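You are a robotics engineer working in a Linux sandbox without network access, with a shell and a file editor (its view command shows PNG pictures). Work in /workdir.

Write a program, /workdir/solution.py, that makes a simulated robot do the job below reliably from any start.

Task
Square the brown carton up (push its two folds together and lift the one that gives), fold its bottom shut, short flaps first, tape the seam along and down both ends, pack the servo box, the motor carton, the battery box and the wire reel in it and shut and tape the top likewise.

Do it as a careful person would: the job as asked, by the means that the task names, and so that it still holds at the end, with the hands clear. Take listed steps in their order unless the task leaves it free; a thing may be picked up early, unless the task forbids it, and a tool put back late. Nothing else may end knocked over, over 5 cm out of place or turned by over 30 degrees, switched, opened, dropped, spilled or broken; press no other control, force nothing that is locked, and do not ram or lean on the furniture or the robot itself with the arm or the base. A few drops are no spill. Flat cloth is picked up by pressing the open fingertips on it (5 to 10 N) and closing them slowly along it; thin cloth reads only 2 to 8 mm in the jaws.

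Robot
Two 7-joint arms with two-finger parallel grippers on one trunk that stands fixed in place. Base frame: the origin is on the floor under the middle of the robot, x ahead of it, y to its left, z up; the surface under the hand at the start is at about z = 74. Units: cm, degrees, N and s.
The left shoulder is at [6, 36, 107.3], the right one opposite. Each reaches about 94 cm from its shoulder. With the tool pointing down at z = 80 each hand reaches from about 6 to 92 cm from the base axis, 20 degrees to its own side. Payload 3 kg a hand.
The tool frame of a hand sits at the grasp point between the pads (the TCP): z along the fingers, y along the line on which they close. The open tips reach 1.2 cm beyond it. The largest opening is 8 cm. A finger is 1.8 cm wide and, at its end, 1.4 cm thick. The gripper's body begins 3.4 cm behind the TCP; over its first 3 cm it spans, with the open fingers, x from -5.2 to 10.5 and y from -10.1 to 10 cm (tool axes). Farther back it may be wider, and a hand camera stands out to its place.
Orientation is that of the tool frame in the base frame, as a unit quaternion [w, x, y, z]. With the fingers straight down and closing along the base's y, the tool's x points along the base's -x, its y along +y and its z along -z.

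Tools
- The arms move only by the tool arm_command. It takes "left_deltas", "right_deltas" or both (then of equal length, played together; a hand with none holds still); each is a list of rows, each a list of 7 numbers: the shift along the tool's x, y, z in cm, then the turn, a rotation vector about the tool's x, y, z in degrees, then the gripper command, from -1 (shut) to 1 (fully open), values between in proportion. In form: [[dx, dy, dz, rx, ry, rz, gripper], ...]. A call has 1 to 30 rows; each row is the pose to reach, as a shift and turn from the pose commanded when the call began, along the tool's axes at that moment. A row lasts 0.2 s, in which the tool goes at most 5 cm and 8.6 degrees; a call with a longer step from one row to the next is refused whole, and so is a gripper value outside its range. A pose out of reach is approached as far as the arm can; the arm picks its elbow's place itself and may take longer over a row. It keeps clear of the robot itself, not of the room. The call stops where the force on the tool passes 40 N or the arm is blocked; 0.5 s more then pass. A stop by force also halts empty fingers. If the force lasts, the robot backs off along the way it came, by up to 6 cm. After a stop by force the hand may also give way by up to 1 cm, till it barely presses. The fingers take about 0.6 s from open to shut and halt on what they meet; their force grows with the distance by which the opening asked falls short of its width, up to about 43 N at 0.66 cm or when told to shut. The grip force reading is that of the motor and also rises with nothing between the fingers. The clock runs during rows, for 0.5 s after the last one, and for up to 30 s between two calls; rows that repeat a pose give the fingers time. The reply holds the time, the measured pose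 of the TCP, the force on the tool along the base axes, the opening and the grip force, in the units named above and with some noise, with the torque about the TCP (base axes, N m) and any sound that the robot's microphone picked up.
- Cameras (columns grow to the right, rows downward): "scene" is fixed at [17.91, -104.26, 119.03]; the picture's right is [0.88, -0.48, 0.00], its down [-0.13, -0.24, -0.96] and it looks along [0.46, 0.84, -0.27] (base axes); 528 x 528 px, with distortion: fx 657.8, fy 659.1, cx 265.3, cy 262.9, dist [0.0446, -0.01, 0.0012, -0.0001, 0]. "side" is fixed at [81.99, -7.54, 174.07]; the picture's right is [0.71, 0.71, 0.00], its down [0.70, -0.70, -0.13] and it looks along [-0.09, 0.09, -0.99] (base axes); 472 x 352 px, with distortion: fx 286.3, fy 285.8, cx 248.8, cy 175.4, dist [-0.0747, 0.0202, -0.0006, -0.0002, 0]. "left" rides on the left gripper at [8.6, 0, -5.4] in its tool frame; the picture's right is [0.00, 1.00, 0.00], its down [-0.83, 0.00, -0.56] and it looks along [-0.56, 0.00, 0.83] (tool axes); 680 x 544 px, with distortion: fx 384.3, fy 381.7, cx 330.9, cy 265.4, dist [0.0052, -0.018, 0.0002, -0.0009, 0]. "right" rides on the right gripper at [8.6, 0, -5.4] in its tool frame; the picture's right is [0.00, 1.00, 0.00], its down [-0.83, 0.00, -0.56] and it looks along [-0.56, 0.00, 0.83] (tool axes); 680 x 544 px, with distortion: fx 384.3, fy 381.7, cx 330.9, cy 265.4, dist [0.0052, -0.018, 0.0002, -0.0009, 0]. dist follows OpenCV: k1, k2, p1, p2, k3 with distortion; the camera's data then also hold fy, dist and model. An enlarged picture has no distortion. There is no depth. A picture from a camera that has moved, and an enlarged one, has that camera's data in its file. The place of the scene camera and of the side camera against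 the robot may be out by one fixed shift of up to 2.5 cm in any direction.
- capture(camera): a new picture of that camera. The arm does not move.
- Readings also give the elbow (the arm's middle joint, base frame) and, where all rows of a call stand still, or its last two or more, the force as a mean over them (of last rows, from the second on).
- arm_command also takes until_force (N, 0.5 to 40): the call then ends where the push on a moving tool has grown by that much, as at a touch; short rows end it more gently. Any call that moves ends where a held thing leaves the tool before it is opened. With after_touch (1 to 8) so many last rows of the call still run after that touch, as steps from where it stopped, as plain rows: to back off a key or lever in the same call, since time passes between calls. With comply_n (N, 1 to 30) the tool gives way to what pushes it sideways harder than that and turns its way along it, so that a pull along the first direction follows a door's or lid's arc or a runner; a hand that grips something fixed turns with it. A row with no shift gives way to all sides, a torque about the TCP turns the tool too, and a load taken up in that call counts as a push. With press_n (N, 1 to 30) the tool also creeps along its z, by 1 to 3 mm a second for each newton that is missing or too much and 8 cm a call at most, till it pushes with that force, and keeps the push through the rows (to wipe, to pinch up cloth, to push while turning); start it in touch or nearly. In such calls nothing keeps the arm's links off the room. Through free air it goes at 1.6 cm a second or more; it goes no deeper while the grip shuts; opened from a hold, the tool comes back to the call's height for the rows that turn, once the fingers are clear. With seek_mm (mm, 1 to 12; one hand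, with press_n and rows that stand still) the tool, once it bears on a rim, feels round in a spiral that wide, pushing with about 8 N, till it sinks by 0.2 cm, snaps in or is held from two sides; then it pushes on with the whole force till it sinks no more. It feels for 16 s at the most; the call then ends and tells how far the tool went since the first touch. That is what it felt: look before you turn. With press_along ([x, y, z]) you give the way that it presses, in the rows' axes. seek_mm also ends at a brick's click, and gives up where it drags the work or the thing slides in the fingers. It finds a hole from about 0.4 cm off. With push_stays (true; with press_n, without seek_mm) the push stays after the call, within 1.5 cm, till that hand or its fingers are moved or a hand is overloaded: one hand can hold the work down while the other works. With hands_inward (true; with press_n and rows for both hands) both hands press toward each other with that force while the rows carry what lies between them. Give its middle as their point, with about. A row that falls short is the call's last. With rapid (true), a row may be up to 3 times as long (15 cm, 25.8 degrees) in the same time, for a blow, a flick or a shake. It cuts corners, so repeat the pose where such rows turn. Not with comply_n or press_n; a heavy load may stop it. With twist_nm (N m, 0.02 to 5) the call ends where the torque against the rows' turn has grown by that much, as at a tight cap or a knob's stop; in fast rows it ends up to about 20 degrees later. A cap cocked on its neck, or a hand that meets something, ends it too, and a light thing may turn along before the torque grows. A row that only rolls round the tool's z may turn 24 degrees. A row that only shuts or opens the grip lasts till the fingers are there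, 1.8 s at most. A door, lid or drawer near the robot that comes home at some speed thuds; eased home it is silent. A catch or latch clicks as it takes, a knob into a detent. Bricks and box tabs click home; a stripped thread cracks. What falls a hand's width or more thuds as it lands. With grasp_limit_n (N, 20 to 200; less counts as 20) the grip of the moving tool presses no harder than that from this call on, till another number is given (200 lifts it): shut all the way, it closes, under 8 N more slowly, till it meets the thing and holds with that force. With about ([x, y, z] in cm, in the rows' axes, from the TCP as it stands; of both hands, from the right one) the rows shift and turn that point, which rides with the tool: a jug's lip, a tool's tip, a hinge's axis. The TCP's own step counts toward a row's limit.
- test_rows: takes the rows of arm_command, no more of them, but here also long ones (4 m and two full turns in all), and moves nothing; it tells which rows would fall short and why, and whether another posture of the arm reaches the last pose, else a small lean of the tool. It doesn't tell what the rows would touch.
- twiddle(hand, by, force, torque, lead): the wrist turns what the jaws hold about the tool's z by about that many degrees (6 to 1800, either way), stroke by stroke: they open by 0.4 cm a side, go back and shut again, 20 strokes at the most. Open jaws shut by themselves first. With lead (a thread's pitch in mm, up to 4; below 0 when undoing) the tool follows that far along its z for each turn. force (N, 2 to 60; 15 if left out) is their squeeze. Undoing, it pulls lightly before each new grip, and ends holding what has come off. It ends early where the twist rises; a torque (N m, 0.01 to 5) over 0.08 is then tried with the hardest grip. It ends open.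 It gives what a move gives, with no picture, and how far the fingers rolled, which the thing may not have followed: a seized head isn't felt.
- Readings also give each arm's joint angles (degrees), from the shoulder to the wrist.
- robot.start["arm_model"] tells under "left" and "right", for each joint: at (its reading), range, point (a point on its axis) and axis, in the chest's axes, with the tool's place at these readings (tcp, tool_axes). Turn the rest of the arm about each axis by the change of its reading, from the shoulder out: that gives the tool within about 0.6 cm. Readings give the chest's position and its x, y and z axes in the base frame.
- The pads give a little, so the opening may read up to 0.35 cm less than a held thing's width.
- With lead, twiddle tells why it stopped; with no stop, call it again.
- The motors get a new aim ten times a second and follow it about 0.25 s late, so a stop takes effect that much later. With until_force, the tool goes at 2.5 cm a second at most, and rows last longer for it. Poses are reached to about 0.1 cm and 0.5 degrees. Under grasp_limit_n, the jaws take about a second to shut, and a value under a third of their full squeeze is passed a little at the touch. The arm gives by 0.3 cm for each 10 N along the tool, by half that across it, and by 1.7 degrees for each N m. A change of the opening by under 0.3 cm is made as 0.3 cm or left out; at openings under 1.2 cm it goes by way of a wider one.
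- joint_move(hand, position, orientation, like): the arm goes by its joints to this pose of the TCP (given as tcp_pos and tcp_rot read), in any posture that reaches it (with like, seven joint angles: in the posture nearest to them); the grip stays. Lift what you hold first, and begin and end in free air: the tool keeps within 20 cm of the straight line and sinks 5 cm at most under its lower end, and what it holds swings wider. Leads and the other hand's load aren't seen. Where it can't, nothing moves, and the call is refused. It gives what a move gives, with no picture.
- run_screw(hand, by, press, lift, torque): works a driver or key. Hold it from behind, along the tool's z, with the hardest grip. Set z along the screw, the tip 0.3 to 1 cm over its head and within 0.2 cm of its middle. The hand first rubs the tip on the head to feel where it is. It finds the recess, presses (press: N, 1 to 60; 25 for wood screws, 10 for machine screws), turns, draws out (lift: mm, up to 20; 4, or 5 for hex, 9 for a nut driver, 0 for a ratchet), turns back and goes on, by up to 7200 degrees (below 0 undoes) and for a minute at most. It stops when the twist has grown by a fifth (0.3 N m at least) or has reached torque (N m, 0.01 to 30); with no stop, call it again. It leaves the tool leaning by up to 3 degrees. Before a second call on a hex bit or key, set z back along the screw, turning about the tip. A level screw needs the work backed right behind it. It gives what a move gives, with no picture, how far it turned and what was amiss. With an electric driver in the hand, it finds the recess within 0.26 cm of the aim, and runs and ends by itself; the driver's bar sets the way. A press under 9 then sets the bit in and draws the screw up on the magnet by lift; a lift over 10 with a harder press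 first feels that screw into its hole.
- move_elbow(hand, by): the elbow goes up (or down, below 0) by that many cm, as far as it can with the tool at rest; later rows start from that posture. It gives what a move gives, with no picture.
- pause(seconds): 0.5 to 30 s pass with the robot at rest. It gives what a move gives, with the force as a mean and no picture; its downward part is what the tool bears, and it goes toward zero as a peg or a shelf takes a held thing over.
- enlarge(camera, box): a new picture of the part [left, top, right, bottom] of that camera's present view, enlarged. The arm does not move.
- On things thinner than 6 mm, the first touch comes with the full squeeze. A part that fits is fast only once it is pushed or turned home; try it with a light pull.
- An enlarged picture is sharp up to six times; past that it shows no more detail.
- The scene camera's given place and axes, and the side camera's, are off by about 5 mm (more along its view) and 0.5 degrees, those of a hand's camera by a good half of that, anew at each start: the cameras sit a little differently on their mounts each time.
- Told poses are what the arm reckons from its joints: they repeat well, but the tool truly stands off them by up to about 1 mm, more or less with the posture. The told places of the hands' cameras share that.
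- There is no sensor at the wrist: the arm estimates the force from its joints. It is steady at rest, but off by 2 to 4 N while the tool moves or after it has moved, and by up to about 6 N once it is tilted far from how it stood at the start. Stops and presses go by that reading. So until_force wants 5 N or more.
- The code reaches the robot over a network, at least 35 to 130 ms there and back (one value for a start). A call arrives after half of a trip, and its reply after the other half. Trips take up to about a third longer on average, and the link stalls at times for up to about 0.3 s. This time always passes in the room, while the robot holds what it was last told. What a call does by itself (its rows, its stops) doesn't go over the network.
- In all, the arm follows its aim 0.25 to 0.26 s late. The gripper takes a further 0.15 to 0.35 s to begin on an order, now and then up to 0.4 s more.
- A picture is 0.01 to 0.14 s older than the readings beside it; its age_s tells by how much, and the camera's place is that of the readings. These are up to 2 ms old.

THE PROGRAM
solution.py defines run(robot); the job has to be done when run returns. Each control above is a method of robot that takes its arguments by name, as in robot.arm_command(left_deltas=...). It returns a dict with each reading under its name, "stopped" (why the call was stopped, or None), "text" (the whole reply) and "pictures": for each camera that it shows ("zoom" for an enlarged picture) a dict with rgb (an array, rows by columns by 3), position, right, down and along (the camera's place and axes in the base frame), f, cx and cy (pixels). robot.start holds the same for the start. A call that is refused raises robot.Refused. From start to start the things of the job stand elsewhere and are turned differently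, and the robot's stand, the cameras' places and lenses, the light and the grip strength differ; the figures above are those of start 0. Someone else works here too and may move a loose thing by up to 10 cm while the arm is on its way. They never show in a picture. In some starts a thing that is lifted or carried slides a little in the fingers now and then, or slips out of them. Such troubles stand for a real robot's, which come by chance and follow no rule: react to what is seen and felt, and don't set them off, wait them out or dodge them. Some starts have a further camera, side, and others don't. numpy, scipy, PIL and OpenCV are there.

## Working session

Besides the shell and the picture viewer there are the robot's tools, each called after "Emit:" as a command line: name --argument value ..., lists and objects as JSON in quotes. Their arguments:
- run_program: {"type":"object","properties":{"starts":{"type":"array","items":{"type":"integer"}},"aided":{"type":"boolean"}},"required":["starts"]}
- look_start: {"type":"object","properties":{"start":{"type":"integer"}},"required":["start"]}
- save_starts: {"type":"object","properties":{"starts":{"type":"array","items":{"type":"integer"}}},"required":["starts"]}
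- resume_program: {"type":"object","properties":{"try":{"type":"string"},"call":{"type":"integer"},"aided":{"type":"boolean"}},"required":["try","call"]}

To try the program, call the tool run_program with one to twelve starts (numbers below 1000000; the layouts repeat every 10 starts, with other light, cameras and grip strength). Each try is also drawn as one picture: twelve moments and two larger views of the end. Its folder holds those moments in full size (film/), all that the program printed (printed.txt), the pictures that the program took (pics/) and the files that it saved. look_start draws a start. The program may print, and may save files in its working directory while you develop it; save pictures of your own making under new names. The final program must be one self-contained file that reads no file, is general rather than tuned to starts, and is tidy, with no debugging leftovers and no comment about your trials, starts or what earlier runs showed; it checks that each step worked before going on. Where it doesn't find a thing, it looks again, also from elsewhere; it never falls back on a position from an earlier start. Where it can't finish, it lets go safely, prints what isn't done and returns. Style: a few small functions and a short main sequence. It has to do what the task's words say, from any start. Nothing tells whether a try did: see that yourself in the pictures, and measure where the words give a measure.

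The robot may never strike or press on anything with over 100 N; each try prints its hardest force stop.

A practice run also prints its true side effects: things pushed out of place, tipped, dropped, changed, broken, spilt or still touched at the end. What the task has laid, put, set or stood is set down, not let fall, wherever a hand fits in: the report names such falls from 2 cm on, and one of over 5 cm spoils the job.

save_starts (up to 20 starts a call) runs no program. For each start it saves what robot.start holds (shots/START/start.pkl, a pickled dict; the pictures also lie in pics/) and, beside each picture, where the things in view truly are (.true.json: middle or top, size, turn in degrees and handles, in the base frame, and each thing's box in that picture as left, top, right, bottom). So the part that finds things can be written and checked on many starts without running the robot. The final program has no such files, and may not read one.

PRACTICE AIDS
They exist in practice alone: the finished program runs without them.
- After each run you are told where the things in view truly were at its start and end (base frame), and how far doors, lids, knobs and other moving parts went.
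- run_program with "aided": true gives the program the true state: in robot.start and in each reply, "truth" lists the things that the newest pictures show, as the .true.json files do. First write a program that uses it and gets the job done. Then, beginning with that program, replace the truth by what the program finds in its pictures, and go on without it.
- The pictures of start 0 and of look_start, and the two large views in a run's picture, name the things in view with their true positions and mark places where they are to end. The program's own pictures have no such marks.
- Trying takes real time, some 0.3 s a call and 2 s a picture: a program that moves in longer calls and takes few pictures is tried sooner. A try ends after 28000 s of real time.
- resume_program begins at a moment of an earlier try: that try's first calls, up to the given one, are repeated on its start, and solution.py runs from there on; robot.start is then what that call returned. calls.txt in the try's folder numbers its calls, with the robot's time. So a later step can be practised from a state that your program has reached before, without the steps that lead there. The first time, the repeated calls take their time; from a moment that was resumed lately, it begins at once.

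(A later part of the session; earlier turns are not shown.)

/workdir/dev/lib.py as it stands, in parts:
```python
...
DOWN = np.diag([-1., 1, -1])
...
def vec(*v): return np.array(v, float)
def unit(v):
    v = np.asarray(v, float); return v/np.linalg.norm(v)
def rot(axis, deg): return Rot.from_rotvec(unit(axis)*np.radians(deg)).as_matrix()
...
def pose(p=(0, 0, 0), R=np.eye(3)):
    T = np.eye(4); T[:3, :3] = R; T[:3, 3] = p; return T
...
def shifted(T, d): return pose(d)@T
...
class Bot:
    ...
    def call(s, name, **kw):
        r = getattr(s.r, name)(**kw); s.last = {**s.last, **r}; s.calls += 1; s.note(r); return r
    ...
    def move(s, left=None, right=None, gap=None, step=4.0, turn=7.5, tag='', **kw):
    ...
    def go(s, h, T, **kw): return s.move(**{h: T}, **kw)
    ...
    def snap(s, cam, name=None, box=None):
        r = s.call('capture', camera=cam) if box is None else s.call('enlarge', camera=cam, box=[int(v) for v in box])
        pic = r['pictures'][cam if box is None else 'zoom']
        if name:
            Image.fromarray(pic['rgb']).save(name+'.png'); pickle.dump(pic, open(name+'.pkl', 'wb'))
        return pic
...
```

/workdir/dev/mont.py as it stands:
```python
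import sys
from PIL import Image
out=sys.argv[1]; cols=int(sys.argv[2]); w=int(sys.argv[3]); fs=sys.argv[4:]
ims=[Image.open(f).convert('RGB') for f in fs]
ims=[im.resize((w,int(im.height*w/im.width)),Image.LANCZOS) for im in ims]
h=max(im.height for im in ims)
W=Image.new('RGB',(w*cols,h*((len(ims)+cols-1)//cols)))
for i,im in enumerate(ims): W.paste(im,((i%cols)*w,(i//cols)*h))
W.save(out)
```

Emit:
run_program --starts '[7]' --aided true

```text
start 7: the program ran to its end; ended at 56 s after 60 calls; force stops 0; side effects: none; picture: runs/009_start7/film.png
truly, at the start (base frame, cm): brown carton middle [71.0, 0.5, 74.2], turned -90.0 degrees; servo box middle [66.9, 36.7, 76.1], turned 76.0 degrees; brown carton inside top [66.5, 0.5, 81.8], turned -90.0 degrees; motor carton middle [69.9, 45.0, 75.9], turned 158.0 degrees; battery box middle [77.1, 33.4, 76.0], turned 67.0 degrees; wire reel middle [80.1, 41.9, 76.0], turned 72.0 degrees; brown carton back bottom flap middle [62.1, -14.5, 75.1], turned to 0.0 degrees (shut 90.0, open 0.0); brown carton front bottom flap middle [62.1, 0.5, 74.2], turned to 0.0 degrees (shut 90.0, open 0.0); brown carton left bottom flap middle [62.5, 4.0, 74.8], turned to 0.0 degrees (shut 90.0, open 0.0); brown carton right bottom flap middle [62.5, -18.0, 74.4], turned to -0.0 degrees (shut 90.0, open 0.0); brown carton back wall middle [71.0, -14.5, 75.1], turned to 178.0 degrees (shut 90.0, open 0.0); brown carton left wall middle [71.0, 4.0, 74.8], turned to 2.0 degrees (shut 90.0, open 0.0); brown carton right wall middle [71.0, -18.1, 74.4], turned to 2.0 degrees (shut 90.0, open 0.0); spares tray middle [73.5, 39.2, 74.6], turned 72.0 degrees; brown carton back top flap middle [79.9, -14.5,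 75.1], turned to 0.0 degrees (shut 90.0, open 0.0); brown carton front top flap middle [79.9, 0.5, 74.2], turned to 0.0 degrees (shut 90.0, open 0.0)
truly, at the end (base frame, cm): brown carton middle [71.0, 4.9, 74.2], turned -90.0 degrees; servo box middle [66.9, 36.7, 76.1], turned 76.0 degrees; brown carton inside top [66.5, 4.9, 81.8], turned -90.0 degrees; motor carton middle [69.9, 45.0, 75.9], turned 158.0 degrees; battery box middle [77.1, 33.4, 76.0], turned 67.0 degrees; wire reel middle [80.1, 41.9, 76.0], turned 72.0 degrees; brown carton right wall middle [71.0, -13.6, 74.4], turned to 2.0 degrees (shut 90.0, open 0.0); brown carton left wall middle [71.0, 8.4, 74.8], turned to 2.0 degrees (shut 90.0, open 0.0); brown carton right bottom flap middle [62.5, -13.6, 74.4], turned to -0.0 degrees (shut 90.0, open 0.0); brown carton left top flap middle [79.5, 8.4, 74.8], turned to 0.0 degrees (shut 90.0, open 0.0); brown carton left bottom flap middle [62.5, 8.4, 74.8], turned to 0.0 degrees (shut 90.0, open 0.0); brown carton back wall middle [71.0, -10.1, 75.1], turned to 178.0 degrees (shut 90.0, open 0.0); brown carton back top flap middle [79.9, -10.1, 75.1], turned to 0.0 degrees (shut 90.0, open 0.0); brown carton back bottom flap middle [62.1, -10.1, 75.1], turned to 0.0 degrees (shut 90.0, open 0.0); brown carton front top flap middle [79.9, 4.9, 74.2], turned to 0.1 degrees (shut 90.0, open 0.0); brown carton front bottom flap middle [62.1, 4.9, 74.2], turned to 0.1 degrees (shut 90.0, open 0.0)
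truly, parts that move: brown carton back bottom flap turns from 90 (shut) to 0 (open) degrees: 0 at the start, 0 to 0 on the way, 0 at the end; brown carton front bottom flap turns from 90 (shut) to 0 (open) degrees: 0 at the start, 0 to 0.1 on the way, 0.1 at the end; brown carton left bottom flap turns from 90 (shut) to 0 (open) degrees: 0 at the start, 0 to 0 on the way, 0 at the end; brown carton right bottom flap turns from 90 (shut) to 0 (open) degrees: -0 at the start, -0 to -0 on the way, -0 at the end; brown carton back wall turns from 90 (shut) to 0 (open) degrees: 178 at the start, 169.8 to 178 on the way, 178 at the end; brown carton left wall turns from 90 (shut) to 0 (open) degrees: 2 at the start, 2 to 10.2 on the way, 2 at the end; brown carton right wall turns from 90 (shut) to 0 (open) degrees: 2 at the start, 2 to 10.2 on the way, 2 at the end; brown carton back top flap turns from 90 (shut) to 0 (open) degrees: 0 at the start, 0 to 0 on the way, 0 at the end
flatL
#7  L[71.1 16.5 75.3] F[0 14 1] g4.0 off 0.9,0 R[71.1 -22.2 75.5] F[2 -15 3] g4.0 off 0.8,1
#8  L[71 16.5 76.1] F[-1 15 -1] g4.0 off 0.9,0 R[71.1 -22.2 75.3] F[1 -15 1] g4.0 off 0.8,1
    2.0 2
#10  L[71.1 16.5 76.6] F[-1 23 1] g4.0 off 1.4,1 R[71.1 -22.2 75.3] F[1 -22 2] g4.0 off 1.3,1
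    4.8 3
#12  L[71.2 16.4 77.2] F[1 29 0] g4.0 off 1.7,1 R[71.1 -22.2 75.3] F[2 -29 2] g4.0 off 1.6,1
    5.9 5
after 2.0
slightR
#18  L[71 16.7 75.3] F[0 15 1] g4.0 off 0.9,1 R[71 -22.2 75.6] F[1 -13 1] g4.0 off 0.8,1
#19  L[71 16.7 75.3] F[0 14 1] g4.0 off 0.8,1 R[71 -22.2 76.7] F[1 -12 1] g4.0 off 0.8,0
    5.2 0
#21  L[71.1 16.6 75.3] F[-1 22 1] g4.0 off 1.3,1 R[71.1 -22.2 77.2] F[2 -19 2] g4.0 off 1.3,1
    7.2 0
#23  L[71.1 16.6 75.3] F[-2 27 1] g4.0 off 1.6,1 R[71.2 -22.2 77.8] F[2 -24 3] g4.0 off 1.5,1
    9.5 0
after 2.0
edgeR
#29  L[71.2 16.8 75.4] F[-1 14 1] g4.0 off 0.8,0 R[71.2 -22.4 75.7] F[1 -12 3] g4.0 off 0.9,0
#30  L[71.2 16.8 75.4] F[-1 14 0] g4.0 off 0.8,1 R[71.2 -22.3 76.7] F[2 -12 2] g4.0 off 0.8,0
    5.8 0
#32  L[71.2 16.7 75.5] F[-3 21 0] g4.0 off 1.2,1 R[71.3 -22.3 77.3] F[1 -20 3] g4.0 off 1.3,1
    8.1 0
#34  L[71.2 16.7 75.5] F[-3 26 0] g4.0 off 1.5,1 R[71.3 -22.2 77.9] F[1 -24 4] g4.0 off 1.5,1
    10.2 0
after 2.0
edgeL
#40  L[71 16.8 75.4] F[-1 14 1] g4.0 off 0.8,1 R[71 -22.4 75.7] F[1 -15 3] g4.0 off 0.8,0
#41  L[71 16.8 76.4] F[0 14 -1] g4.0 off 0.7,1 R[71 -22.4 75.6] F[1 -15 1] g4.0 off 0.8,0
    4.3 3
#43  L[71.1 16.8 77] F[-1 23 0] g4.0 off 1.2,1 R[71.1 -22.4 75.6] F[1 -22 1] g4.0 off 1.3,1
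    5.7 4
#45  L[71.2 16.7 77.4] F[-2 27 0] g4.0 off 1.5,1 R[71.2 -22.3 75.6] F[1 -26 2] g4.0 off 1.6,1
    7.0 5
after 2.0
overR
#51  L[71.1 16.8 75.3] F[-2 15 2] g4.0 off 0.9,1 R[71.1 -22 75.4] F[1 -14 1] g4.0 off 1.0,1
#52  L[71.1 16.8 75.3] F[-2 15 2] g4.0 off 0.9,1 R[71 -21.9 76.4] F[2 -14 1] g4.0 off 0.9,1
    2.0 1
#54  L[71.1 16.8 75.3] F[-4 22 3] g4.0 off 1.3,1 R[71.1 -21.8 76.9] F[1 -22 2] g4.0 off 1.3,1
    7.6 0
#56  L[71.2 16.7 75.3] F[-3 28 2] g4.0 off 1.6,1 R[71.2 -21.8 77.5] F[2 -27 4] g4.0 off 1.6,1
    9.9 0
after 2.0
```

```bash
cd /workdir
cat > dev/e.py <<'E'
def carton_frame(b):
    t = b.truth['brown carton']
    return pose([*t['centre'][:2], 74], rot(Z, t['yaw']+90))
RL, RR = rot(Z, 90)@DOWN, rot(Z, -90)@DOWN
E = (0.9, 0, 1.2)
def run(robot):
    b = Bot(robot); C = carton_frame(b); sc = robot.start['pictures']['scene']
    def tipat(p, R, tip=E): return C@pose(vec(*p)-R@vec(*tip), R)
    def state(n=None): b.snap('scene', n); print('   ', b.truth['brown carton right wall']['now'], b.truth['brown carton']['tilt'], b.truth['brown carton']['centre'])
    Rl, Rr = rot(X, -12)@RL, rot(X, 20)@RR
    b.move(tipat((0, 12, 10), Rl), tipat((0, -27, 10), Rr), gap=4)
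    b.move(tipat((0, 12, .42), Rl), tipat((0, -27, .8), Rr), step=2)
    def left(a, d): return tipat((0, 11-d, .12+1.8*np.sin(np.radians(np.interp(a, [15, 80], [12, 48])))-.07), rot(X, -np.interp(a, [15, 80], [12, 48]))@RL)
    def right(a, d, dz=0):
        t = np.radians(a); H = vec(0, -11-15*np.cos(t), .35+15*np.sin(t)); dia = unit(vec(0, 11, .35)-H)
        return tipat(H+d*dia+vec(0, 0, dz), rot(X, np.interp(a, [15, 80], [20, 45]))@RR)
    b.move(left(2, .9), right(2, .9), step=.3)
    sq = lambda a: np.interp(a, [10, 30], [.9, .5])
    for a0, a1 in [(2, 20), (20, 40), (40, 60), (60, 80)]:
        As = np.linspace(a0, a1, 6)[1:]
        b.move([left(a, sq(a)) for a in As], [right(a, sq(a)) for a in As], step=.6); state(f's{a1}')
    b.go('right', right(82, 0, -.35), step=.3); state()
    b.go('left', shifted(b.aim['left'], (0, 3, 3))); b.go('left', shifted(b.aim['left'], (0, 12, 12))); state('s82')
    for top in (95, 120, 150):
        a0 = b.truth['brown carton right wall']['now']
        b.go('right', [right(a, 0, -.35) for a in np.linspace(a0, top, 10)], step=.8); state(f's{top}')
        b.call('pause', seconds=2)
        b.go('right', [right(a, 0, -.35) for a in np.linspace(top, 90, 10)], step=.8); state()
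        b.go('right', shifted(right(90, 0, -.35), (0, 0, .9))); state(); b.call('pause', seconds=3); state()
        if b.truth['brown carton right wall']['now'] < 75: break
E
cat dev/lib.py dev/e.py > solution.py
```

```text
(no output)
```

Emit:
run_program --starts '[7]' --aided true

```text
start 7: the program ran to its end; ended at 45 s after 26 calls; force stops 0; side effects: none; picture: runs/010_start7/film.png
truly, at the start (base frame, cm): brown carton middle [71.0, 0.5, 74.2], turned -90.0 degrees; servo box middle [66.9, 36.7, 76.1], turned 76.0 degrees; brown carton inside top [66.5, 0.5, 81.8], turned -90.0 degrees; motor carton middle [69.9, 45.0, 75.9], turned 158.0 degrees; battery box middle [77.1, 33.4, 76.0], turned 67.0 degrees; wire reel middle [80.1, 41.9, 76.0], turned 72.0 degrees; brown carton back bottom flap middle [62.1, -14.5, 75.1], turned to 0.0 degrees (shut 90.0, open 0.0); brown carton front bottom flap middle [62.1, 0.5, 74.2], turned to 0.0 degrees (shut 90.0, open 0.0); brown carton left bottom flap middle [62.5, 4.0, 74.8], turned to 0.0 degrees (shut 90.0, open 0.0); brown carton right bottom flap middle [62.5, -18.0, 74.4], turned to -0.0 degrees (shut 90.0, open 0.0); brown carton back wall middle [71.0, -14.5, 75.1], turned to 178.0 degrees (shut 90.0, open 0.0); brown carton left wall middle [71.0, 4.0, 74.8], turned to 2.0 degrees (shut 90.0, open 0.0); brown carton right wall middle [71.0, -18.1, 74.4], turned to 2.0 degrees (shut 90.0, open 0.0); spares tray middle [73.5, 39.2, 74.6], turned 72.0 degrees; brown carton back top flap middle [79.9, -14.5, 75.1], turned to 0.0 degrees (shut 90.0, open 0.0); brown carton front top flap middle [79.9, 0.5, 74.2], turned to 0.0 degrees (shut 90.0, open 0.0)
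truly, at the end (base frame, cm): brown carton middle [71.1, -1.2, 74.2], turned -90.0 degrees; servo box middle [66.9, 36.7, 76.1], turned 76.0 degrees; brown carton inside top [66.7, -1.1, 81.8], turned -90.0 degrees; motor carton middle [69.9, 45.0, 75.9], turned 158.0 degrees; battery box middle [77.1, 33.4, 76.0], turned 67.0 degrees; wire reel middle [80.1, 41.9, 76.0], turned 72.0 degrees; brown carton back wall middle [71.1, -16.1, 75.1], turned to 178.0 degrees (shut 90.0, open 0.0); brown carton right wall middle [71.1, -19.7, 74.4], turned to 2.0 degrees (shut 90.0, open 0.0); brown carton back bottom flap middle [62.2, -16.1, 75.1], turned to 0.0 degrees (shut 90.0, open 0.0); brown carton back top flap middle [80.0, -16.2, 75.1], turned to 0.0 degrees (shut 90.0, open 0.0); brown carton right bottom flap middle [62.6, -19.6, 74.4], turned to 0.1 degrees (shut 90.0, open 0.0); brown carton right top flap middle [79.6, -19.7, 74.4], turned to 0.1 degrees (shut 90.0, open 0.0); spares tray middle [73.5, 39.2, 74.6], turned 72.0 degrees; brown carton left wall middle [71.2, 2.4, 74.8], turned to 2.0 degrees (shut 90.0, open 0.0); brown carton front bottom flap middle [62.3, -1.1, 74.2], turned to 0.1 degrees (shut 90.0, open 0.0); brown carton front top flap middle [80.0, -1.2, 74.2], turned to 0.0 degrees (shut 90.0, open 0.0)
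truly, parts that move: brown carton back bottom flap turns from 90 (shut) to 0 (open) degrees: 0 at the start, 0 to 0 on the way, 0 at the end; brown carton front bottom flap turns from 90 (shut) to 0 (open) degrees: 0 at the start, 0 to 0.1 on the way, 0.1 at the end; brown carton left bottom flap turns from 90 (shut) to 0 (open) degrees: 0 at the start, 0 to 0 on the way, 0 at the end; brown carton right bottom flap turns from 90 (shut) to 0 (open) degrees: -0 at the start, -0 to 0.1 on the way, 0.1 at the end; brown carton back wall turns from 90 (shut) to 0 (open) degrees: 178 at the start, 178 to 178 on the way, 178 at the end; brown carton left wall turns from 90 (shut) to 0 (open) degrees: 2 at the start, 2 to 2 on the way, 2 at the end; brown carton right wall turns from 90 (shut) to 0 (open) degrees: 2 at the start, 2 to 2 on the way, 2 at the end; brown carton back top flap turns from 90 (shut) to 0 (open) degrees: 0 at the start, 0 to 0 on the way, 0 at the end
#1  L[71.1 13.6 85] F[-1 0 1] g4.0 R[71 -27.8 84.8] F[0 1 0] g4.0
#2  L[71 13.7 75.5] F[-1 1 1] g4.0 R[71.2 -27.8 76.3] F[0 2 13] g4.0 off 0.7,1
#3  L[71.1 12.4 75.6] F[-2 12 4] g4.0 off 0.7,0 R[71.2 -26.6 76] F[-1 -11 8] g4.0 off 0.8,1
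#4  L[71 12 75.4] F[-1 -1 0] g4.0 R[71 -25.1 80.2] F[1 2 2] g4.0
    2.0 0 [71.0, -0.4, 74.2]
#6  L[71 12.4 75.5] F[0 1 1] g4.0 R[71.1 -22.8 84.4] F[1 2 2] g4.0
    2.0 0 [71.0, -0.4, 74.2]
#8  L[71 12.5 75.6] F[-1 0 -1] g4.0 R[71 -19 87.5] F[2 2 1] g4.0
    2.0 0 [71.0, -0.4, 74.2]
#10  L[71 12.5 75.5] F[0 0 -2] g4.0 R[71 -14.2 89] F[2 3 2] g4.0
    2.0 0 [71.0, -0.4, 74.2]
#12  R[71 -14.1 89] F[2 3 1] g4.0
    2.0 0 [71.0, -0.4, 74.2]
#14  L[71 15.5 78.5] F[0 1 -1] g4.0
#15  L[71 27.6 90.5] F[-1 1 -2] g4.0
    2.0 0 [71.0, -0.4, 74.2]
#17  R[71.1 -26 79.2] F[2 0 1] g4.0
#18  R[71 -10.6 89.1] F[3 2 1] g4.0
    2.0 0 [71.1, -1.2, 74.2]
#21  R[71 -12 89.2] F[2 2 1] g4.0
    2.0 0 [71.1, -1.2, 74.2]
#23  R[71 -12 90] F[2 2 1] g4.0
    2.0 0 [71.1, -1.2, 74.2]
    2.0 0 [71.1, -1.2, 74.2]
```

```bash
cd /workdir; python3 - <<'E'
s=open('dev/e.py').read()
s=s.replace("""    b.move(tipat((0, 12, 10), Rl), tipat((0, -27, 10), Rr), gap=4)
""","""    b.move(tipat((0, 17, 10), RL), tipat((0, -27, 10), RR), gap=4)
    b.go('right', tipat((0, -27, .3), RR), step=2); b.go('right', tipat((0, -21, .3), RR), step=1); b.snap('scene'); C = carton_frame(b)
    b.go('right', tipat((0, -27, .3), RR))
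    b.move(tipat((0, 12, 3), Rl), tipat((0, -27, 2), Rr), gap=4)
""")
open('dev/e.py','w').write(s)
E
cat dev/lib.py dev/e.py > solution.py
```

```text
(no output)
```

Emit:
run_program --starts '[7]' --aided true

```text
start 7: the program ran to its end; ended at 48 s after 31 calls; force stops 0; side effects: none; picture: runs/011_start7/film.png
truly, at the start (base frame, cm): brown carton middle [71.0, 0.5, 74.2], turned -90.0 degrees; servo box middle [66.9, 36.7, 76.1], turned 76.0 degrees; brown carton inside top [66.5, 0.5, 81.8], turned -90.0 degrees; motor carton middle [69.9, 45.0, 75.9], turned 158.0 degrees; battery box middle [77.1, 33.4, 76.0], turned 67.0 degrees; wire reel middle [80.1, 41.9, 76.0], turned 72.0 degrees; brown carton back bottom flap middle [62.1, -14.5, 75.1], turned to 0.0 degrees (shut 90.0, open 0.0); brown carton front bottom flap middle [62.1, 0.5, 74.2], turned to 0.0 degrees (shut 90.0, open 0.0); brown carton left bottom flap middle [62.5, 4.0, 74.8], turned to 0.0 degrees (shut 90.0, open 0.0); brown carton right bottom flap middle [62.5, -18.0, 74.4], turned to -0.0 degrees (shut 90.0, open 0.0); brown carton back wall middle [71.0, -14.5, 75.1], turned to 178.0 degrees (shut 90.0, open 0.0); brown carton left wall middle [71.0, 4.0, 74.8], turned to 2.0 degrees (shut 90.0, open 0.0); brown carton right wall middle [71.0, -18.1, 74.4], turned to 2.0 degrees (shut 90.0, open 0.0); spares tray middle [73.5, 39.2, 74.6], turned 72.0 degrees; brown carton back top flap middle [79.9, -14.5, 75.1], turned to 0.0 degrees (shut 90.0, open 0.0); brown carton front top flap middle [79.9, 0.5, 74.2], turned to 0.0 degrees (shut 90.0, open 0.0)
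truly, at the end (base frame, cm): brown carton middle [70.9, 10.2, 74.2], turned -90.0 degrees; servo box middle [66.9, 36.7, 76.1], turned 76.0 degrees; brown carton inside top [66.4, 10.2, 81.8], turned -90.0 degrees; motor carton middle [69.9, 45.0, 75.9], turned 158.0 degrees; battery box middle [77.1, 33.4, 76.0], turned 67.0 degrees; wire reel middle [80.1, 41.9, 76.0], turned 72.0 degrees; brown carton back wall middle [71.0, -2.7, 82.1], turned to 149.7 degrees (shut 90.0, open 0.0); brown carton right wall middle [71.0, -7.4, 78.0], turned to 30.3 degrees (shut 90.0, open 0.0); brown carton back top flap middle [79.8, -2.7, 82.1], turned to 0.0 degrees (shut 90.0, open 0.0); brown carton back bottom flap middle [62.1, -2.8, 82.1], turned to 0.0 degrees (shut 90.0, open 0.0); brown carton right top flap middle [79.5, -7.3, 78.0], turned to -0.0 degrees (shut 90.0, open 0.0); brown carton right bottom flap middle [62.5, -7.4, 78.0], turned to -0.0 degrees (shut 90.0, open 0.0); brown carton left wall middle [70.9, 14.8, 78.3], turned to 30.3 degrees (shut 90.0, open 0.0); spares tray middle [73.5, 39.2, 74.6], turned 72.0 degrees; brown carton left top flap middle [79.4, 14.9, 78.3], turned to 0.0 degrees (shut 90.0, open 0.0); brown carton left bottom flap middle [62.4, 14.8, 78.3], turned to 0.0 degrees (shut 90.0, open 0.0)
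truly, parts that move: brown carton back bottom flap turns from 90 (shut) to 0 (open) degrees: 0 at the start, 0 to 0.1 on the way, 0 at the end; brown carton front bottom flap turns from 90 (shut) to 0 (open) degrees: 0 at the start, 0 to 0.2 on the way, 0.2 at the end; brown carton left bottom flap turns from 90 (shut) to 0 (open) degrees: 0 at the start, 0 to 0 on the way, 0 at the end; brown carton right bottom flap turns from 90 (shut) to 0 (open) degrees: -0 at the start, -0 to -0 on the way, -0 at the end; brown carton back wall turns from 90 (shut) to 0 (open) degrees: 178 at the start, 95 to 178 on the way, 149.7 at the end; brown carton left wall turns from 90 (shut) to 0 (open) degrees: 2 at the start, 2 to 85 on the way, 30.3 at the end; brown carton right wall turns from 90 (shut) to 0 (open) degrees: 2 at the start, 2 to 85 on the way, 30.3 at the end; brown carton back top flap turns from 90 (shut) to 0 (open) degrees: 0 at the start, 0 to 0 on the way, 0 at the end
#1  L[71 18.4 85.3] F[-1 -1 0] g4.0 R[71 -27.3 85.2] F[0 0 0] g4.0
#2  R[71.1 -27.4 75.5] F[1 1 0] g4.0
#3  R[71 -21.4 75.4] F[1 0 2] g4.0
#5  R[71.1 -22.3 75.6] F[1 2 1] g4.0
#6  L[71 18.7 78.1] F[-1 -1 1] g4.0 R[71 -22.7 76.8] F[1 2 1] g4.0
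#7  L[71 18.8 75.5] F[1 1 0] g4.0 R[71 -22.7 75.6] F[2 1 0] g4.0
#8  L[71.1 17.6 75.4] F[-2 14 2] g4.0 off 0.9,0 R[71.1 -21.6 75.7] F[0 -12 1] g4.0 off 0.8,1
#9  L[71 17.6 75.4] F[0 8 -1] g4.0 off 0.7,1 R[71.2 -20.8 80.3] F[2 -8 2] g4.0 off 0.7,1
    20.1 0 [71.1, 5.5, 74.2]
#11  L[71 17.8 75.5] F[0 8 -2] g4.0 off 0.5,0 R[71.2 -18.2 84.7] F[1 -4 3] g4.0 off 0.5,0
    41.8 1 [71.1, 5.5, 74.4]
#13  L[71 17.8 75.6] F[-1 6 -2] g4.0 off 0.4,0 R[71.2 -14.3 87.9] F[3 -4 6] g4.0 off 0.5,0
    63.4 2 [71.0, 5.4, 74.6]
#15  L[71 17.8 75.6] F[-2 5 -3] g4.0 off 0.3,0 R[71.2 -9.4 89.6] F[3 -2 10] g4.0 off 0.6,0
    84.8 3 [71.0, 5.3, 74.8]
#17  R[71.2 -9.4 89.6] F[3 -3 10] g4.0 off 0.6,0
    85.0 3 [71.0, 5.3, 74.8]
#19  L[71 20.4 78.5] F[-1 0 -1] g4.0
#20  L[71.1 28.8 87.1] F[0 1 -2] g4.0 off 5.0,0 the left forearm leant on something, up to 56 N stopped in row 5 (left hand): the arm was blocked (forearm on something outside); the commanded pose is now the measured one
    30.3 0 [70.9, 10.2, 74.2]
#22  R[71 -13.5 87.9] F[2 2 1] g4.0 the left forearm leant on something, up to 11 N
#23  R[71 -5.6 89.2] F[2 2 2] g4.0 the left forearm leant on something, up to 10 N
    30.3 0 [70.9, 10.2, 74.2]
#26  R[71 -6.9 89.2] F[3 3 2] g4.0 the left forearm leant on something, up to 10 N
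    30.3 0 [70.9, 10.2, 74.2]
#28  R[71 -7 90.1] F[3 4 1] g4.0 the left forearm leant on something, up to 9 N
    30.3 0 [70.9, 10.2, 74.2]
    30.3 0 [70.9, 10.2, 74.2]
```

```bash
cd /workdir/runs/011_start7; python3 ../../dev/mont.py /workdir/tmp/m.png 3 460 s40.png s80.png s82.png; ls film
```

```text
00_0s.png
01_6s.png
02_13s.png
03_16s.png
04_21s.png
05_24s.png
06_28s.png
07_35s.png
08_43s.png
09_43s.png
10_48s.png
11_48s.png
```

View /workdir/runs/011_start7/film.png

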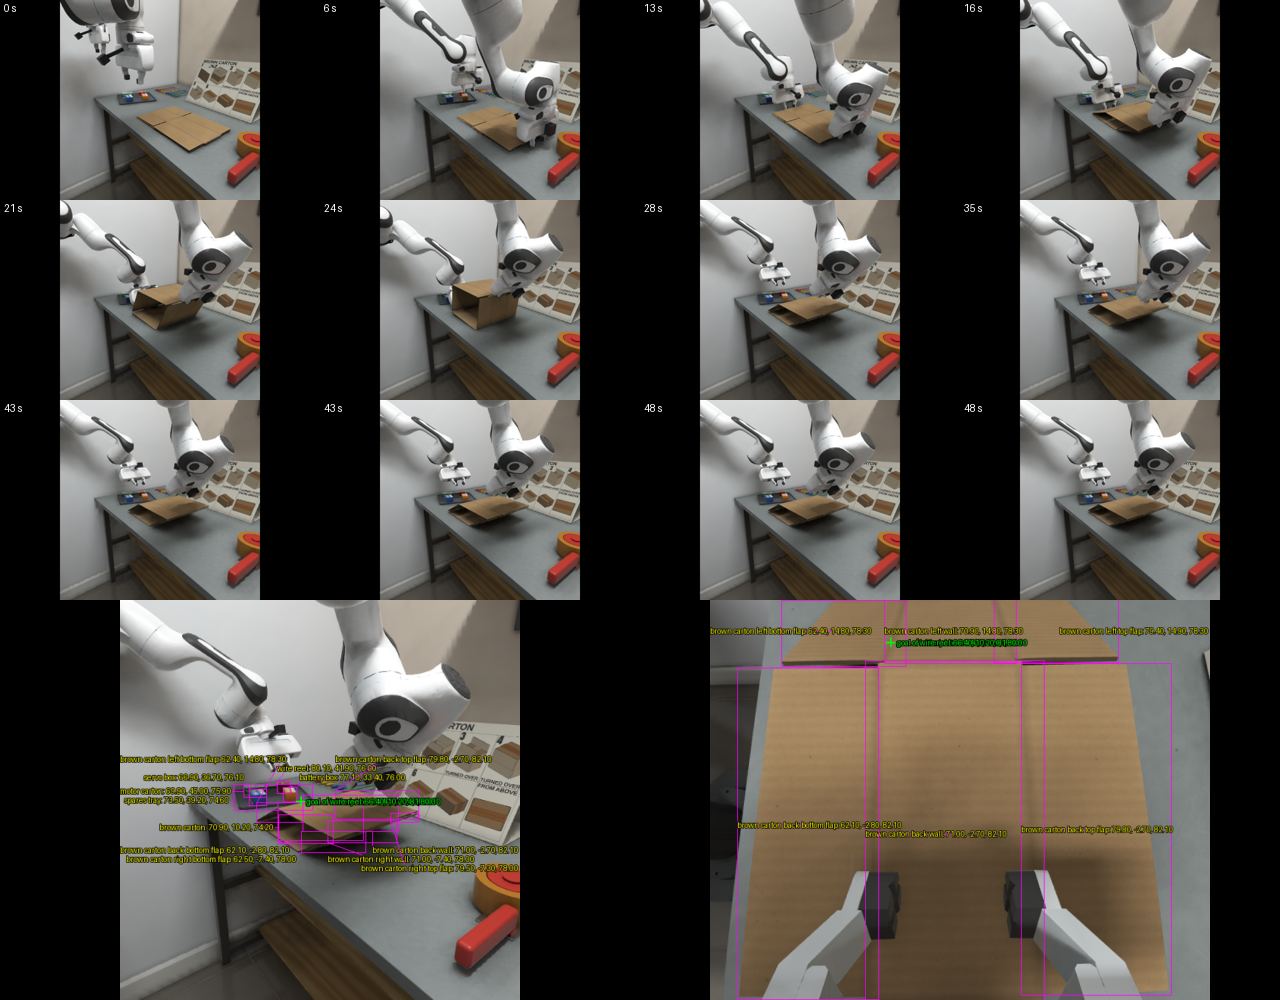

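```bash
cd /workdir
cat > dev/harness.py <<'E'

class Recorder:
    def __init__(s, robot, old):
        s._r = robot; s._old = old; s._log = [old[0] if old else ('start', {}, robot.start)]
        s.start = s._log[0][2]; s.Refused = robot.Refused; s._out = sys.stdout
        if len(old) > 1: sys.stdout = open('replayed.txt', 'w')
    def __getattr__(s, name):
        def f(**kw):
            i = len(s._log)
            if i < len(s._old):
                n, k, r = s._old[i]
                assert n == name, ('replay differs', i, n, name)
                if name == 'arm_command':
                    for key in ('left_deltas', 'right_deltas'):
                        if (key in k) != (key in kw) or key in k and np.abs(np.array(k[key][-1])-kw[key][-1]).max() > .3: print('replay rows differ at', i, file=s._out)
                if i == len(s._old)-1: sys.stdout = s._out
            else:
                try: r = getattr(s._r, name)(**kw)
                except s.Refused as e: r = ('refused', str(e))
            s._log.append((name, kw, r))
            if isinstance(r, tuple): raise s.Refused(r[1])
            return r
        return f
_run = run
def run(robot):
    old = pickle.load(open(f'../{RESUME[0]}/log.pkl', 'rb'))[:RESUME[1]+1] if RESUME else []
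    rec = Recorder(robot, old)
    try: _run(rec)
    finally:
        sys.stdout = rec._out
        pickle.dump(rec._log, open('log.pkl', 'wb'))
E
cat > dev/mk.sh <<'E'
#!/bin/bash
cd /workdir
R=None; [ -n "$2" ] && R="('$2', $3)"
{ cat ${LIB:-dev/lib.py} $1; echo "RESUME = $R"; cat dev/harness.py; } > solution.py
python3 -m py_compile solution.py
E
chmod +x dev/mk.sh
cat > dev/kin.py <<'E'
import numpy as np, pickle
from scipy.spatial.transform import Rotation as Rot
M = pickle.load(open('/workdir/shots/0/start.pkl', 'rb'))['arm_model']
CH = np.array([0, 0, 107.3])
def fk(h, q):
    m = M[h]; R = np.eye(3); p = np.zeros(3); pts = []; ax = []
    for a, c, d in zip(np.array(m['axis']), np.array(m['point']), np.radians(np.array(q)-m['at'])):
        a = a/np.linalg.norm(a); pts.append(R@c+p+CH); ax.append(R@a)
        K = np.array([[0, -a[2], a[1]], [a[2], 0, -a[0]], [-a[1], a[0], 0]])
        r = np.eye(3)+np.sin(d)*K+(1-np.cos(d))*K@K
        p = R@(c-r@c)+p; R = R@r
    T = np.eye(4); T[:3, :3] = R@Rot.from_matrix(np.array(m['tool_axes']).T).as_matrix(); T[:3, 3] = R@m['tcp']+p+CH
    return T, np.array(pts), np.array(ax)
def jac(T, pts, ax): return np.vstack([np.cross(ax, T[:3, 3]-pts).T/100, ax.T])
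def err(T, G): return np.r_[(G[:3, 3]-T[:3, 3])/100, Rot.from_matrix(G[:3, :3]@T[:3, :3].T).as_rotvec()]
LIM = np.array(M['right']['range'], float)
def ik(h, G, q, n=60, null=None):
    q = np.array(q, float)
    for i in range(n):
        T, pts, ax = fk(h, q); J = jac(T, pts, ax); e = err(T, G)
        if np.abs(e).max() < 1e-4 and (null is None or i > n-10): break
        s = np.abs(e).max(); e = e*min(1, .08/max(s, 1e-9))
        dq = J.T@np.linalg.solve(J@J.T+1e-4*np.eye(6), e)
        if null is not None and i < n-10:
            N = np.linalg.svd(J)[2][-1]; dq = dq+N*np.clip(N@np.radians(null(q)), -.05, .05)
        q = np.clip(q+np.degrees(dq), LIM[:, 0], LIM[:, 1])
    T, pts, ax = fk(h, q); e = err(T, G)
    return q, np.linalg.norm(e[:3])*100+np.degrees(np.linalg.norm(e[3:]))/5, pts
def family(h, G, tries=60, seed=0):
    rs = np.random.RandomState(seed); out = []
    for _ in range(tries):
        q0 = np.array([0, 30, 0, 90, 0, 70, -45])+rs.randn(7)*[40, 25, 50, 20, 60, 30, 90]
        q, e, pts = ik(h, G, np.clip(q0, LIM[:, 0], LIM[:, 1]), 120)
        if e < .2: out.append((q, pts))
    return out
def margin(q): return min((q-LIM[:, 0]).min(), (LIM[:, 1]-q).min())
E
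cat > dev/e.py <<'E'
def carton_frame(b):
    t = b.truth['brown carton']
    return pose([*t['centre'][:2], 74], rot(Z, t['yaw']+90))
RL, RR = rot(Z, 90)@DOWN, rot(Z, -90)@DOWN
E = (0.9, 0, 1.2)
def run(robot):
    b = Bot(robot); C = carton_frame(b); sc = robot.start['pictures']['scene']
    def tipat(p, R, tip=E): return C@pose(vec(*p)-R@vec(*tip), R)
    def state(n=None): b.snap('scene', n); print('   ', b.truth['brown carton right wall']['now'], b.truth['brown carton']['tilt'], b.truth['brown carton']['centre'], b.last['left_elbow'])
    Rl, Rr = rot(X, -12)@RL, rot(X, 20)@RR
    b.quiet = True
    b.move(tipat((0, 0, 10), RL), tipat((0, -27, 10), RR), gap=4)
    b.move(tipat((0, 3, 2), RL), tipat((0, -20, 2), RR), gap=4)
    b.quiet = False
    b.move(tipat((0, 3, .6), RL), tipat((0, -20, .8), RR), step=.4)
    b.move(tipat((-3, 3, .6), RL), tipat((-3, -20, .8), RR), step=.5)
    b.move(tipat((-7, 6, .6), RL), tipat((-7, -17, .8), RR), step=.5)
    b.move(tipat((-7, 6, 4), RL), tipat((-7, -17, 4), RR)); state(); C = carton_frame(b)
    b.quiet = True
    b.move(tipat((0, 12, 3), Rl), tipat((0, -27, 2), Rr), gap=4)
    b.move(tipat((0, 12, .42), Rl), tipat((0, -27, .8), Rr), step=2)
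    sh = lambda a: np.interp(a, [25, 80], [0, -10])
    def left(a, d): return tipat((0, 11-d+sh(a), .12+1.8*np.sin(np.radians(np.interp(a, [15, 80], [12, 48])))-.07), rot(X, -np.interp(a, [15, 80], [12, 48]))@RL)
    def right(a, d, dz=0):
        t = np.radians(a); H = vec(0, -11-15*np.cos(t), .35+15*np.sin(t)); dia = unit(vec(0, 11, .35)-H)
        return tipat(H+d*dia+vec(0, sh(a), dz), rot(X, np.interp(a, [15, 80, 120], [20, 45, 30]))@RR)
    b.quiet = False
    b.move(left(2, .9), right(2, .9), step=.3)
    sq = lambda a: np.interp(a, [10, 30], [.9, .5])
    for a0, a1 in [(2, 40), (40, 80)]:
        As = np.linspace(a0, a1, 11)[1:]
        b.move([left(a, sq(a)) for a in As], [right(a, sq(a)) for a in As], step=.8); state()
    b.go('right', right(82, 0.2, -.9), step=.3); state()
    b.go('left', shifted(b.aim['left'], (0, 1.5, .3)), step=.3)
    b.go('left', shifted(b.aim['left'], (0, 3, 3))); b.go('left', pose((55, 22, 100), RL)); state('s82')
    dz = lambda a: np.interp(a, [95, 125], [-.9, -.3])
    for top in (120, 135, 150):
        a0 = max(82, b.truth['brown carton right wall']['now'])
        b.go('right', [right(a, 0, dz(a)) for a in np.linspace(a0, top, 10)], step=.8); state(f's{top}')
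        b.call('pause', seconds=2)
        b.go('right', [right(a, 0, -.2) for a in np.linspace(top, 100, 10)], step=.8); state()
    b.go('right', [right(a, 0, 0) for a in np.linspace(100, 90, 3)], step=.8); state()
    b.go('right', shifted(right(90, 0, 0), (0, -3, 3))); state(); b.call('pause', seconds=10); state()
E
dev/mk.sh dev/e.py
```

```text
(no output)
```

Emit:
run_program --starts '[7]' --aided true

```text
start 7: the program ran to its end; ended at 82 s after 42 calls; force stops 1, the hardest at 40 N; side effects: none; picture: runs/012_start7/film.png
truly, at the start (base frame, cm): brown carton middle [71.0, 0.5, 74.2], turned -90.0 degrees; servo box middle [66.9, 36.7, 76.1], turned 76.0 degrees; brown carton inside top [66.5, 0.5, 81.8], turned -90.0 degrees; motor carton middle [69.9, 45.0, 75.9], turned 158.0 degrees; battery box middle [77.1, 33.4, 76.0], turned 67.0 degrees; wire reel middle [80.1, 41.9, 76.0], turned 72.0 degrees; brown carton back bottom flap middle [62.1, -14.5, 75.1], turned to 0.0 degrees (shut 90.0, open 0.0); brown carton front bottom flap middle [62.1, 0.5, 74.2], turned to 0.0 degrees (shut 90.0, open 0.0); brown carton left bottom flap middle [62.5, 4.0, 74.8], turned to 0.0 degrees (shut 90.0, open 0.0); brown carton right bottom flap middle [62.5, -18.0, 74.4], turned to -0.0 degrees (shut 90.0, open 0.0); brown carton back wall middle [71.0, -14.5, 75.1], turned to 178.0 degrees (shut 90.0, open 0.0); brown carton left wall middle [71.0, 4.0, 74.8], turned to 2.0 degrees (shut 90.0, open 0.0); brown carton right wall middle [71.0, -18.1, 74.4], turned to 2.0 degrees (shut 90.0, open 0.0); spares tray middle [73.5, 39.2, 74.6], turned 72.0 degrees; brown carton back top flap middle [79.9, -14.5, 75.1], turned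 to 0.0 degrees (shut 90.0, open 0.0); brown carton front top flap middle [79.9, 0.5, 74.2], turned to 0.0 degrees (shut 90.0, open 0.0)
truly, at the end (base frame, cm): brown carton middle [64.1, 6.1, 74.2], turned -89.0 degrees; servo box middle [66.9, 36.7, 76.1], turned 76.0 degrees; brown carton inside top [59.6, 6.0, 81.8], turned -89.0 degrees; motor carton middle [69.9, 45.0, 75.9], turned 158.0 degrees; battery box middle [77.1, 33.4, 76.0], turned 67.0 degrees; wire reel middle [80.1, 41.9, 76.0], turned 72.0 degrees; brown carton right wall middle [64.5, -11.9, 77.2], turned to 23.2 degrees (shut 90.0, open 0.0); brown carton back wall middle [64.4, -7.7, 80.5], turned to 156.8 degrees (shut 90.0, open 0.0); brown carton right bottom flap middle [56.0, -12.0, 77.1], turned to -0.0 degrees (shut 90.0, open 0.0); brown carton back bottom flap middle [55.5, -7.9, 80.5], turned to 0.0 degrees (shut 90.0, open 0.0); brown carton right top flap middle [73.0, -11.7, 77.1], turned to -0.0 degrees (shut 90.0, open 0.0); brown carton back top flap middle [73.3, -7.5, 80.5], turned to 0.0 degrees (shut 90.0, open 0.0); red tape gun middle [72.0, -39.0, 76.9], turned 0.0 degrees; brown carton left bottom flap middle [55.5, 10.1, 77.5], turned to 0.0 degrees (shut 90.0, open 0.0); brown carton left wall middle [64.0, 10.3, 77.5], turned to 23.2 degrees (shut 90.0, open 0.0); brown carton front bottom flap middle [55.2, 5.9, 74.2], turned to 0.2 degrees (shut 90.0, open 0.0)
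truly, parts that move: brown carton back bottom flap turns from 90 (shut) to 0 (open) degrees: 0 at the start, 0 to 0 on the way, 0 at the end; brown carton front bottom flap turns from 90 (shut) to 0 (open) degrees: 0 at the start, 0 to 0.2 on the way, 0.2 at the end; brown carton left bottom flap turns from 90 (shut) to 0 (open) degrees: 0 at the start, 0 to 0 on the way, 0 at the end; brown carton right bottom flap turns from 90 (shut) to 0 (open) degrees: -0 at the start, -0 to -0 on the way, -0 at the end; brown carton back wall turns from 90 (shut) to 0 (open) degrees: 178 at the start, 94.8 to 178 on the way, 156.8 at the end; brown carton left wall turns from 90 (shut) to 0 (open) degrees: 2 at the start, 2 to 85.2 on the way, 23.2 at the end; brown carton right wall turns from 90 (shut) to 0 (open) degrees: 2 at the start, 2 to 85.2 on the way, 23.2 at the end; brown carton back top flap turns from 90 (shut) to 0 (open) degrees: 0 at the start, 0 to 0 on the way, 0 at the end
#3  L[71.1 4.3 76.2] F[-2 1 8] g4.0 off 0.4,0 R[71.1 -20.4 76.4] F[-2 0 8] g4.0 off 0.5,0
#4  L[68.2 4.4 76.2] F[1 0 6] g4.0 off 0.5,1 R[68.2 -20.4 76.4] F[3 1 7] g4.0 off 0.5,0
#5  L[64.2 7.3 76.2] F[2 -3 7] g4.0 off 0.5,1 R[64.2 -17.5 76.4] F[3 -4 8] g4.0 off 0.5,0
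#6  L[64.1 7.5 79.1] F[-1 -1 1] g4.0 R[64 -17.4 79.1] F[0 2 1] g4.0
    2.0 0 [64.2, 3.4, 74.2] [28.5, 21.41, 125.89]
#10  L[64.4 15.4 75.4] F[-1 16 1] g4.0 off 0.8,0 R[64.3 -23.7 75.7] F[2 -12 2] g4.0 off 0.8,0
#11  L[64.3 15 75.5] F[-2 1 1] g4.0 off 2.5,7 R[64.3 -22.8 82.3] F[2 -2 1] g4.0 off 2.2,5 stopped in row 16 (left hand): the force on the tool passed its limit at 40 N (the readings are from after the stop); the commanded pose is now the measured one
    26.3 1 [64.2, 2.8, 74.5] [32.3, 29.8, 125.6]
#13  L[64.4 5.8 75.6] F[-1 10 -3] g4.0 off 0.5,1 R[64.4 -21.4 89.6] F[3 -4 13] g4.0 off 0.5,0
    84.8 3 [64.3, -6.7, 74.8] [35.79, 35.78, 120.71]
#15  R[64.4 -21.3 89.6] F[-1 -6 26] g4.0 off 1.2,1
    85.2 3 [64.3, -6.7, 74.8] [35.79, 35.78, 120.71]
#17  L[64.2 6.8 75.8] F[0 0 -1] g4.0
#18  L[64.2 9.8 78.9] F[0 0 -2] g4.0
#19  L[54.9 22 100] F[-1 -2 0] g4.0
    82.2 0 [64.3, -6.6, 74.2] [13.0, 33.79, 139.12]
#21  R[64.1 -11.3 87.5] F[1 1 1] g4.0
    35.6 0 [64.4, 3.9, 74.2] [13.1, 33.79, 139.11]
#24  R[64.2 -16.2 89.3] F[2 2 0] g4.0
    35.6 0 [64.4, 3.9, 74.2] [13.1, 33.79, 139.11]
#26  R[64.2 -8.2 85.2] F[1 3 0] g4.0
    35.6 0 [64.4, 3.9, 74.2] [13.1, 33.79, 139.11]
#29  R[64.2 -16.3 89.4] F[3 1 0] g4.0
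    35.6 0 [64.4, 3.9, 74.2] [13.1, 33.79, 139.11]
#31  R[64.2 -6.9 83.8] F[2 2 0] g4.0
#32  R[64.1 -5.8 82.1] F[2 1 0] g4.0
    23.2 0 [64.1, 6.1, 74.2] [13.1, 33.79, 139.11]
#35  R[64.2 -16.2 89.4] F[2 3 2] g4.0
    23.2 0 [64.1, 6.1, 74.2] [13.1, 33.79, 139.11]
#37  R[64.2 -18.9 89.6] F[2 3 2] g4.0
    23.2 0 [64.1, 6.1, 74.2] [13.1, 33.79, 139.11]
#39  R[64.2 -21.9 92.6] F[2 2 -1] g4.0
    23.2 0 [64.1, 6.1, 74.2] [13.1, 33.79, 139.11]
    23.2 0 [64.1, 6.1, 74.2] [13.1, 33.79, 139.11]
```

```bash
cd /workdir/runs/012_start7; ls film; sed -n 9,22p calls.txt | tr '\n' ';'; python3 - <<'E'
import pickle
L=pickle.load(open('log.pkl','rb'))
for i in (8,9,10,11,13,15,17,19,20):
    n,k,r=L[i]; print(i,n,r['left_joint angles'],r['left_elbow'],r['right_joint angles'],r['right_tcp_pos'],r['right_force'])
E
python3 ../../dev/mont.py /workdir/tmp/m.png 4 380 film/0[3-6]*.png
```

```text
00_0s.png
01_11s.png
02_22s.png
03_26s.png
04_36s.png
05_41s.png
06_46s.png
07_54s.png
08_61s.png
09_70s.png
10_82s.png
11_82s.png
9 16.0 s arm_command;10 17.9 s arm_command;11 21.6 s arm_command;12 21.6 s capture;13 25.0 s arm_command;14 25.1 s capture;15 26.2 s arm_command;16 26.2 s capture;17 28.0 s arm_command;18 28.9 s arm_command;19 31.0 s arm_command;20 31.1 s capture;21 35.6 s arm_command;22 35.7 s capture;8 arm_command [17.9, 37.0, -0.2, 113.3, 25.2, 28.1, 85.7] [30.38, 28.2, 127.6] [1.3, 37.1, 7.6, 115.8, 32.9, 28.7, 67.7] [64.24, -24.82, 76.85] [1.1, 0.2, 0.5]
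9 arm_command [17.4, 40.5, 0.5, 111.7, 25.9, 26.3, 84.7] [31.59, 27.89, 125.99] [1.1, 38.7, 7.8, 115.0, 33.2, 27.9, 67.2] [64.27, -24.86, 75.66] [1.1, 1.1, 1.3]
10 arm_command [18.9, 41.0, 0.0, 110.7, 25.4, 26.6, 86.5] [31.51, 27.29, 125.71] [2.5, 38.8, 7.5, 114.7, 32.9, 27.5, 68.9] [64.34, -23.73, 75.72] [1.7, -12.2, 1.7]
11 arm_command [10.9, 41.4, 7.6, 111.0, 32.3, 25.8, 77.3] [32.3, 29.8, 125.6] [-0.6, 30.8, 10.0, 117.0, 36.7, 34.5, 67.2] [64.32, -22.83, 82.29] [2.3, -2.5, 1.4]
13 arm_command [-8.1, 53.1, 32.4, 104.2, 54.0, 27.3, 51.9] [35.79, 35.78, 120.71] [-11.8, 25.8, 17.5, 116.4, 53.4, 49.5, 54.0] [64.35, -21.36, 89.58] [3.1, -3.5, 12.6]
15 arm_command [-8.3, 53.2, 32.6, 104.1, 54.3, 27.4, 51.7] [35.79, 35.78, 120.71] [-11.4, 25.9, 17.3, 116.2, 52.8, 49.3, 54.6] [64.37, -21.31, 89.59] [-1.3, -5.7, 25.9]
17 arm_command [-9.1, 52.1, 32.2, 105.2, 54.1, 28.0, 51.5] [35.59, 36.3, 121.2] [-11.4, 26.0, 17.4, 116.1, 52.9, 49.3, 54.6] [64.42, -21.2, 89.6] [0.1, -2.8, 27.8]
19 arm_command [4.4, -1.6, 11.4, 131.8, 0.8, 49.5, 105.7] [13.0, 33.79, 139.12] [-11.4, 26.0, 17.3, 116.0, 52.9, 49.3, 54.7] [64.43, -21.2, 89.59] [0.9, -2.8, 29.1]Traceback (most recent call last):
  File "<stdin>", line 4, in <module>
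KeyError: 'left_joint angles'
```

View /workdir/tmp/m.png

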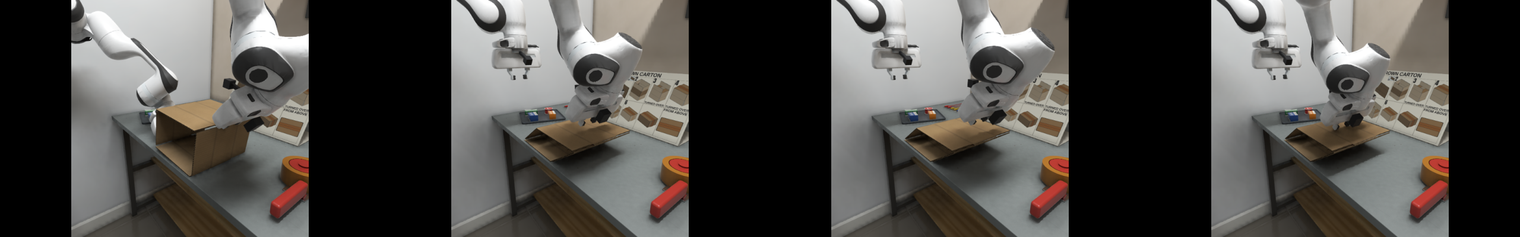

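```bash
cd /workdir; python3 - <<'E'
s=open('dev/e.py').read()
a=s.index("    dz = lambda")
s=s[:a]+'''    for a in (84, 87, 90, 94, 98, 104):
        b.go('right', right(a, 0, -.9), step=.5); state(f's{a}')
        if b.truth['brown carton right wall']['now'] < 70: break
'''
open('dev/e.py','w').write(s)
E
dev/mk.sh dev/e.py 012_start7 20
```

```text
(no output)
```

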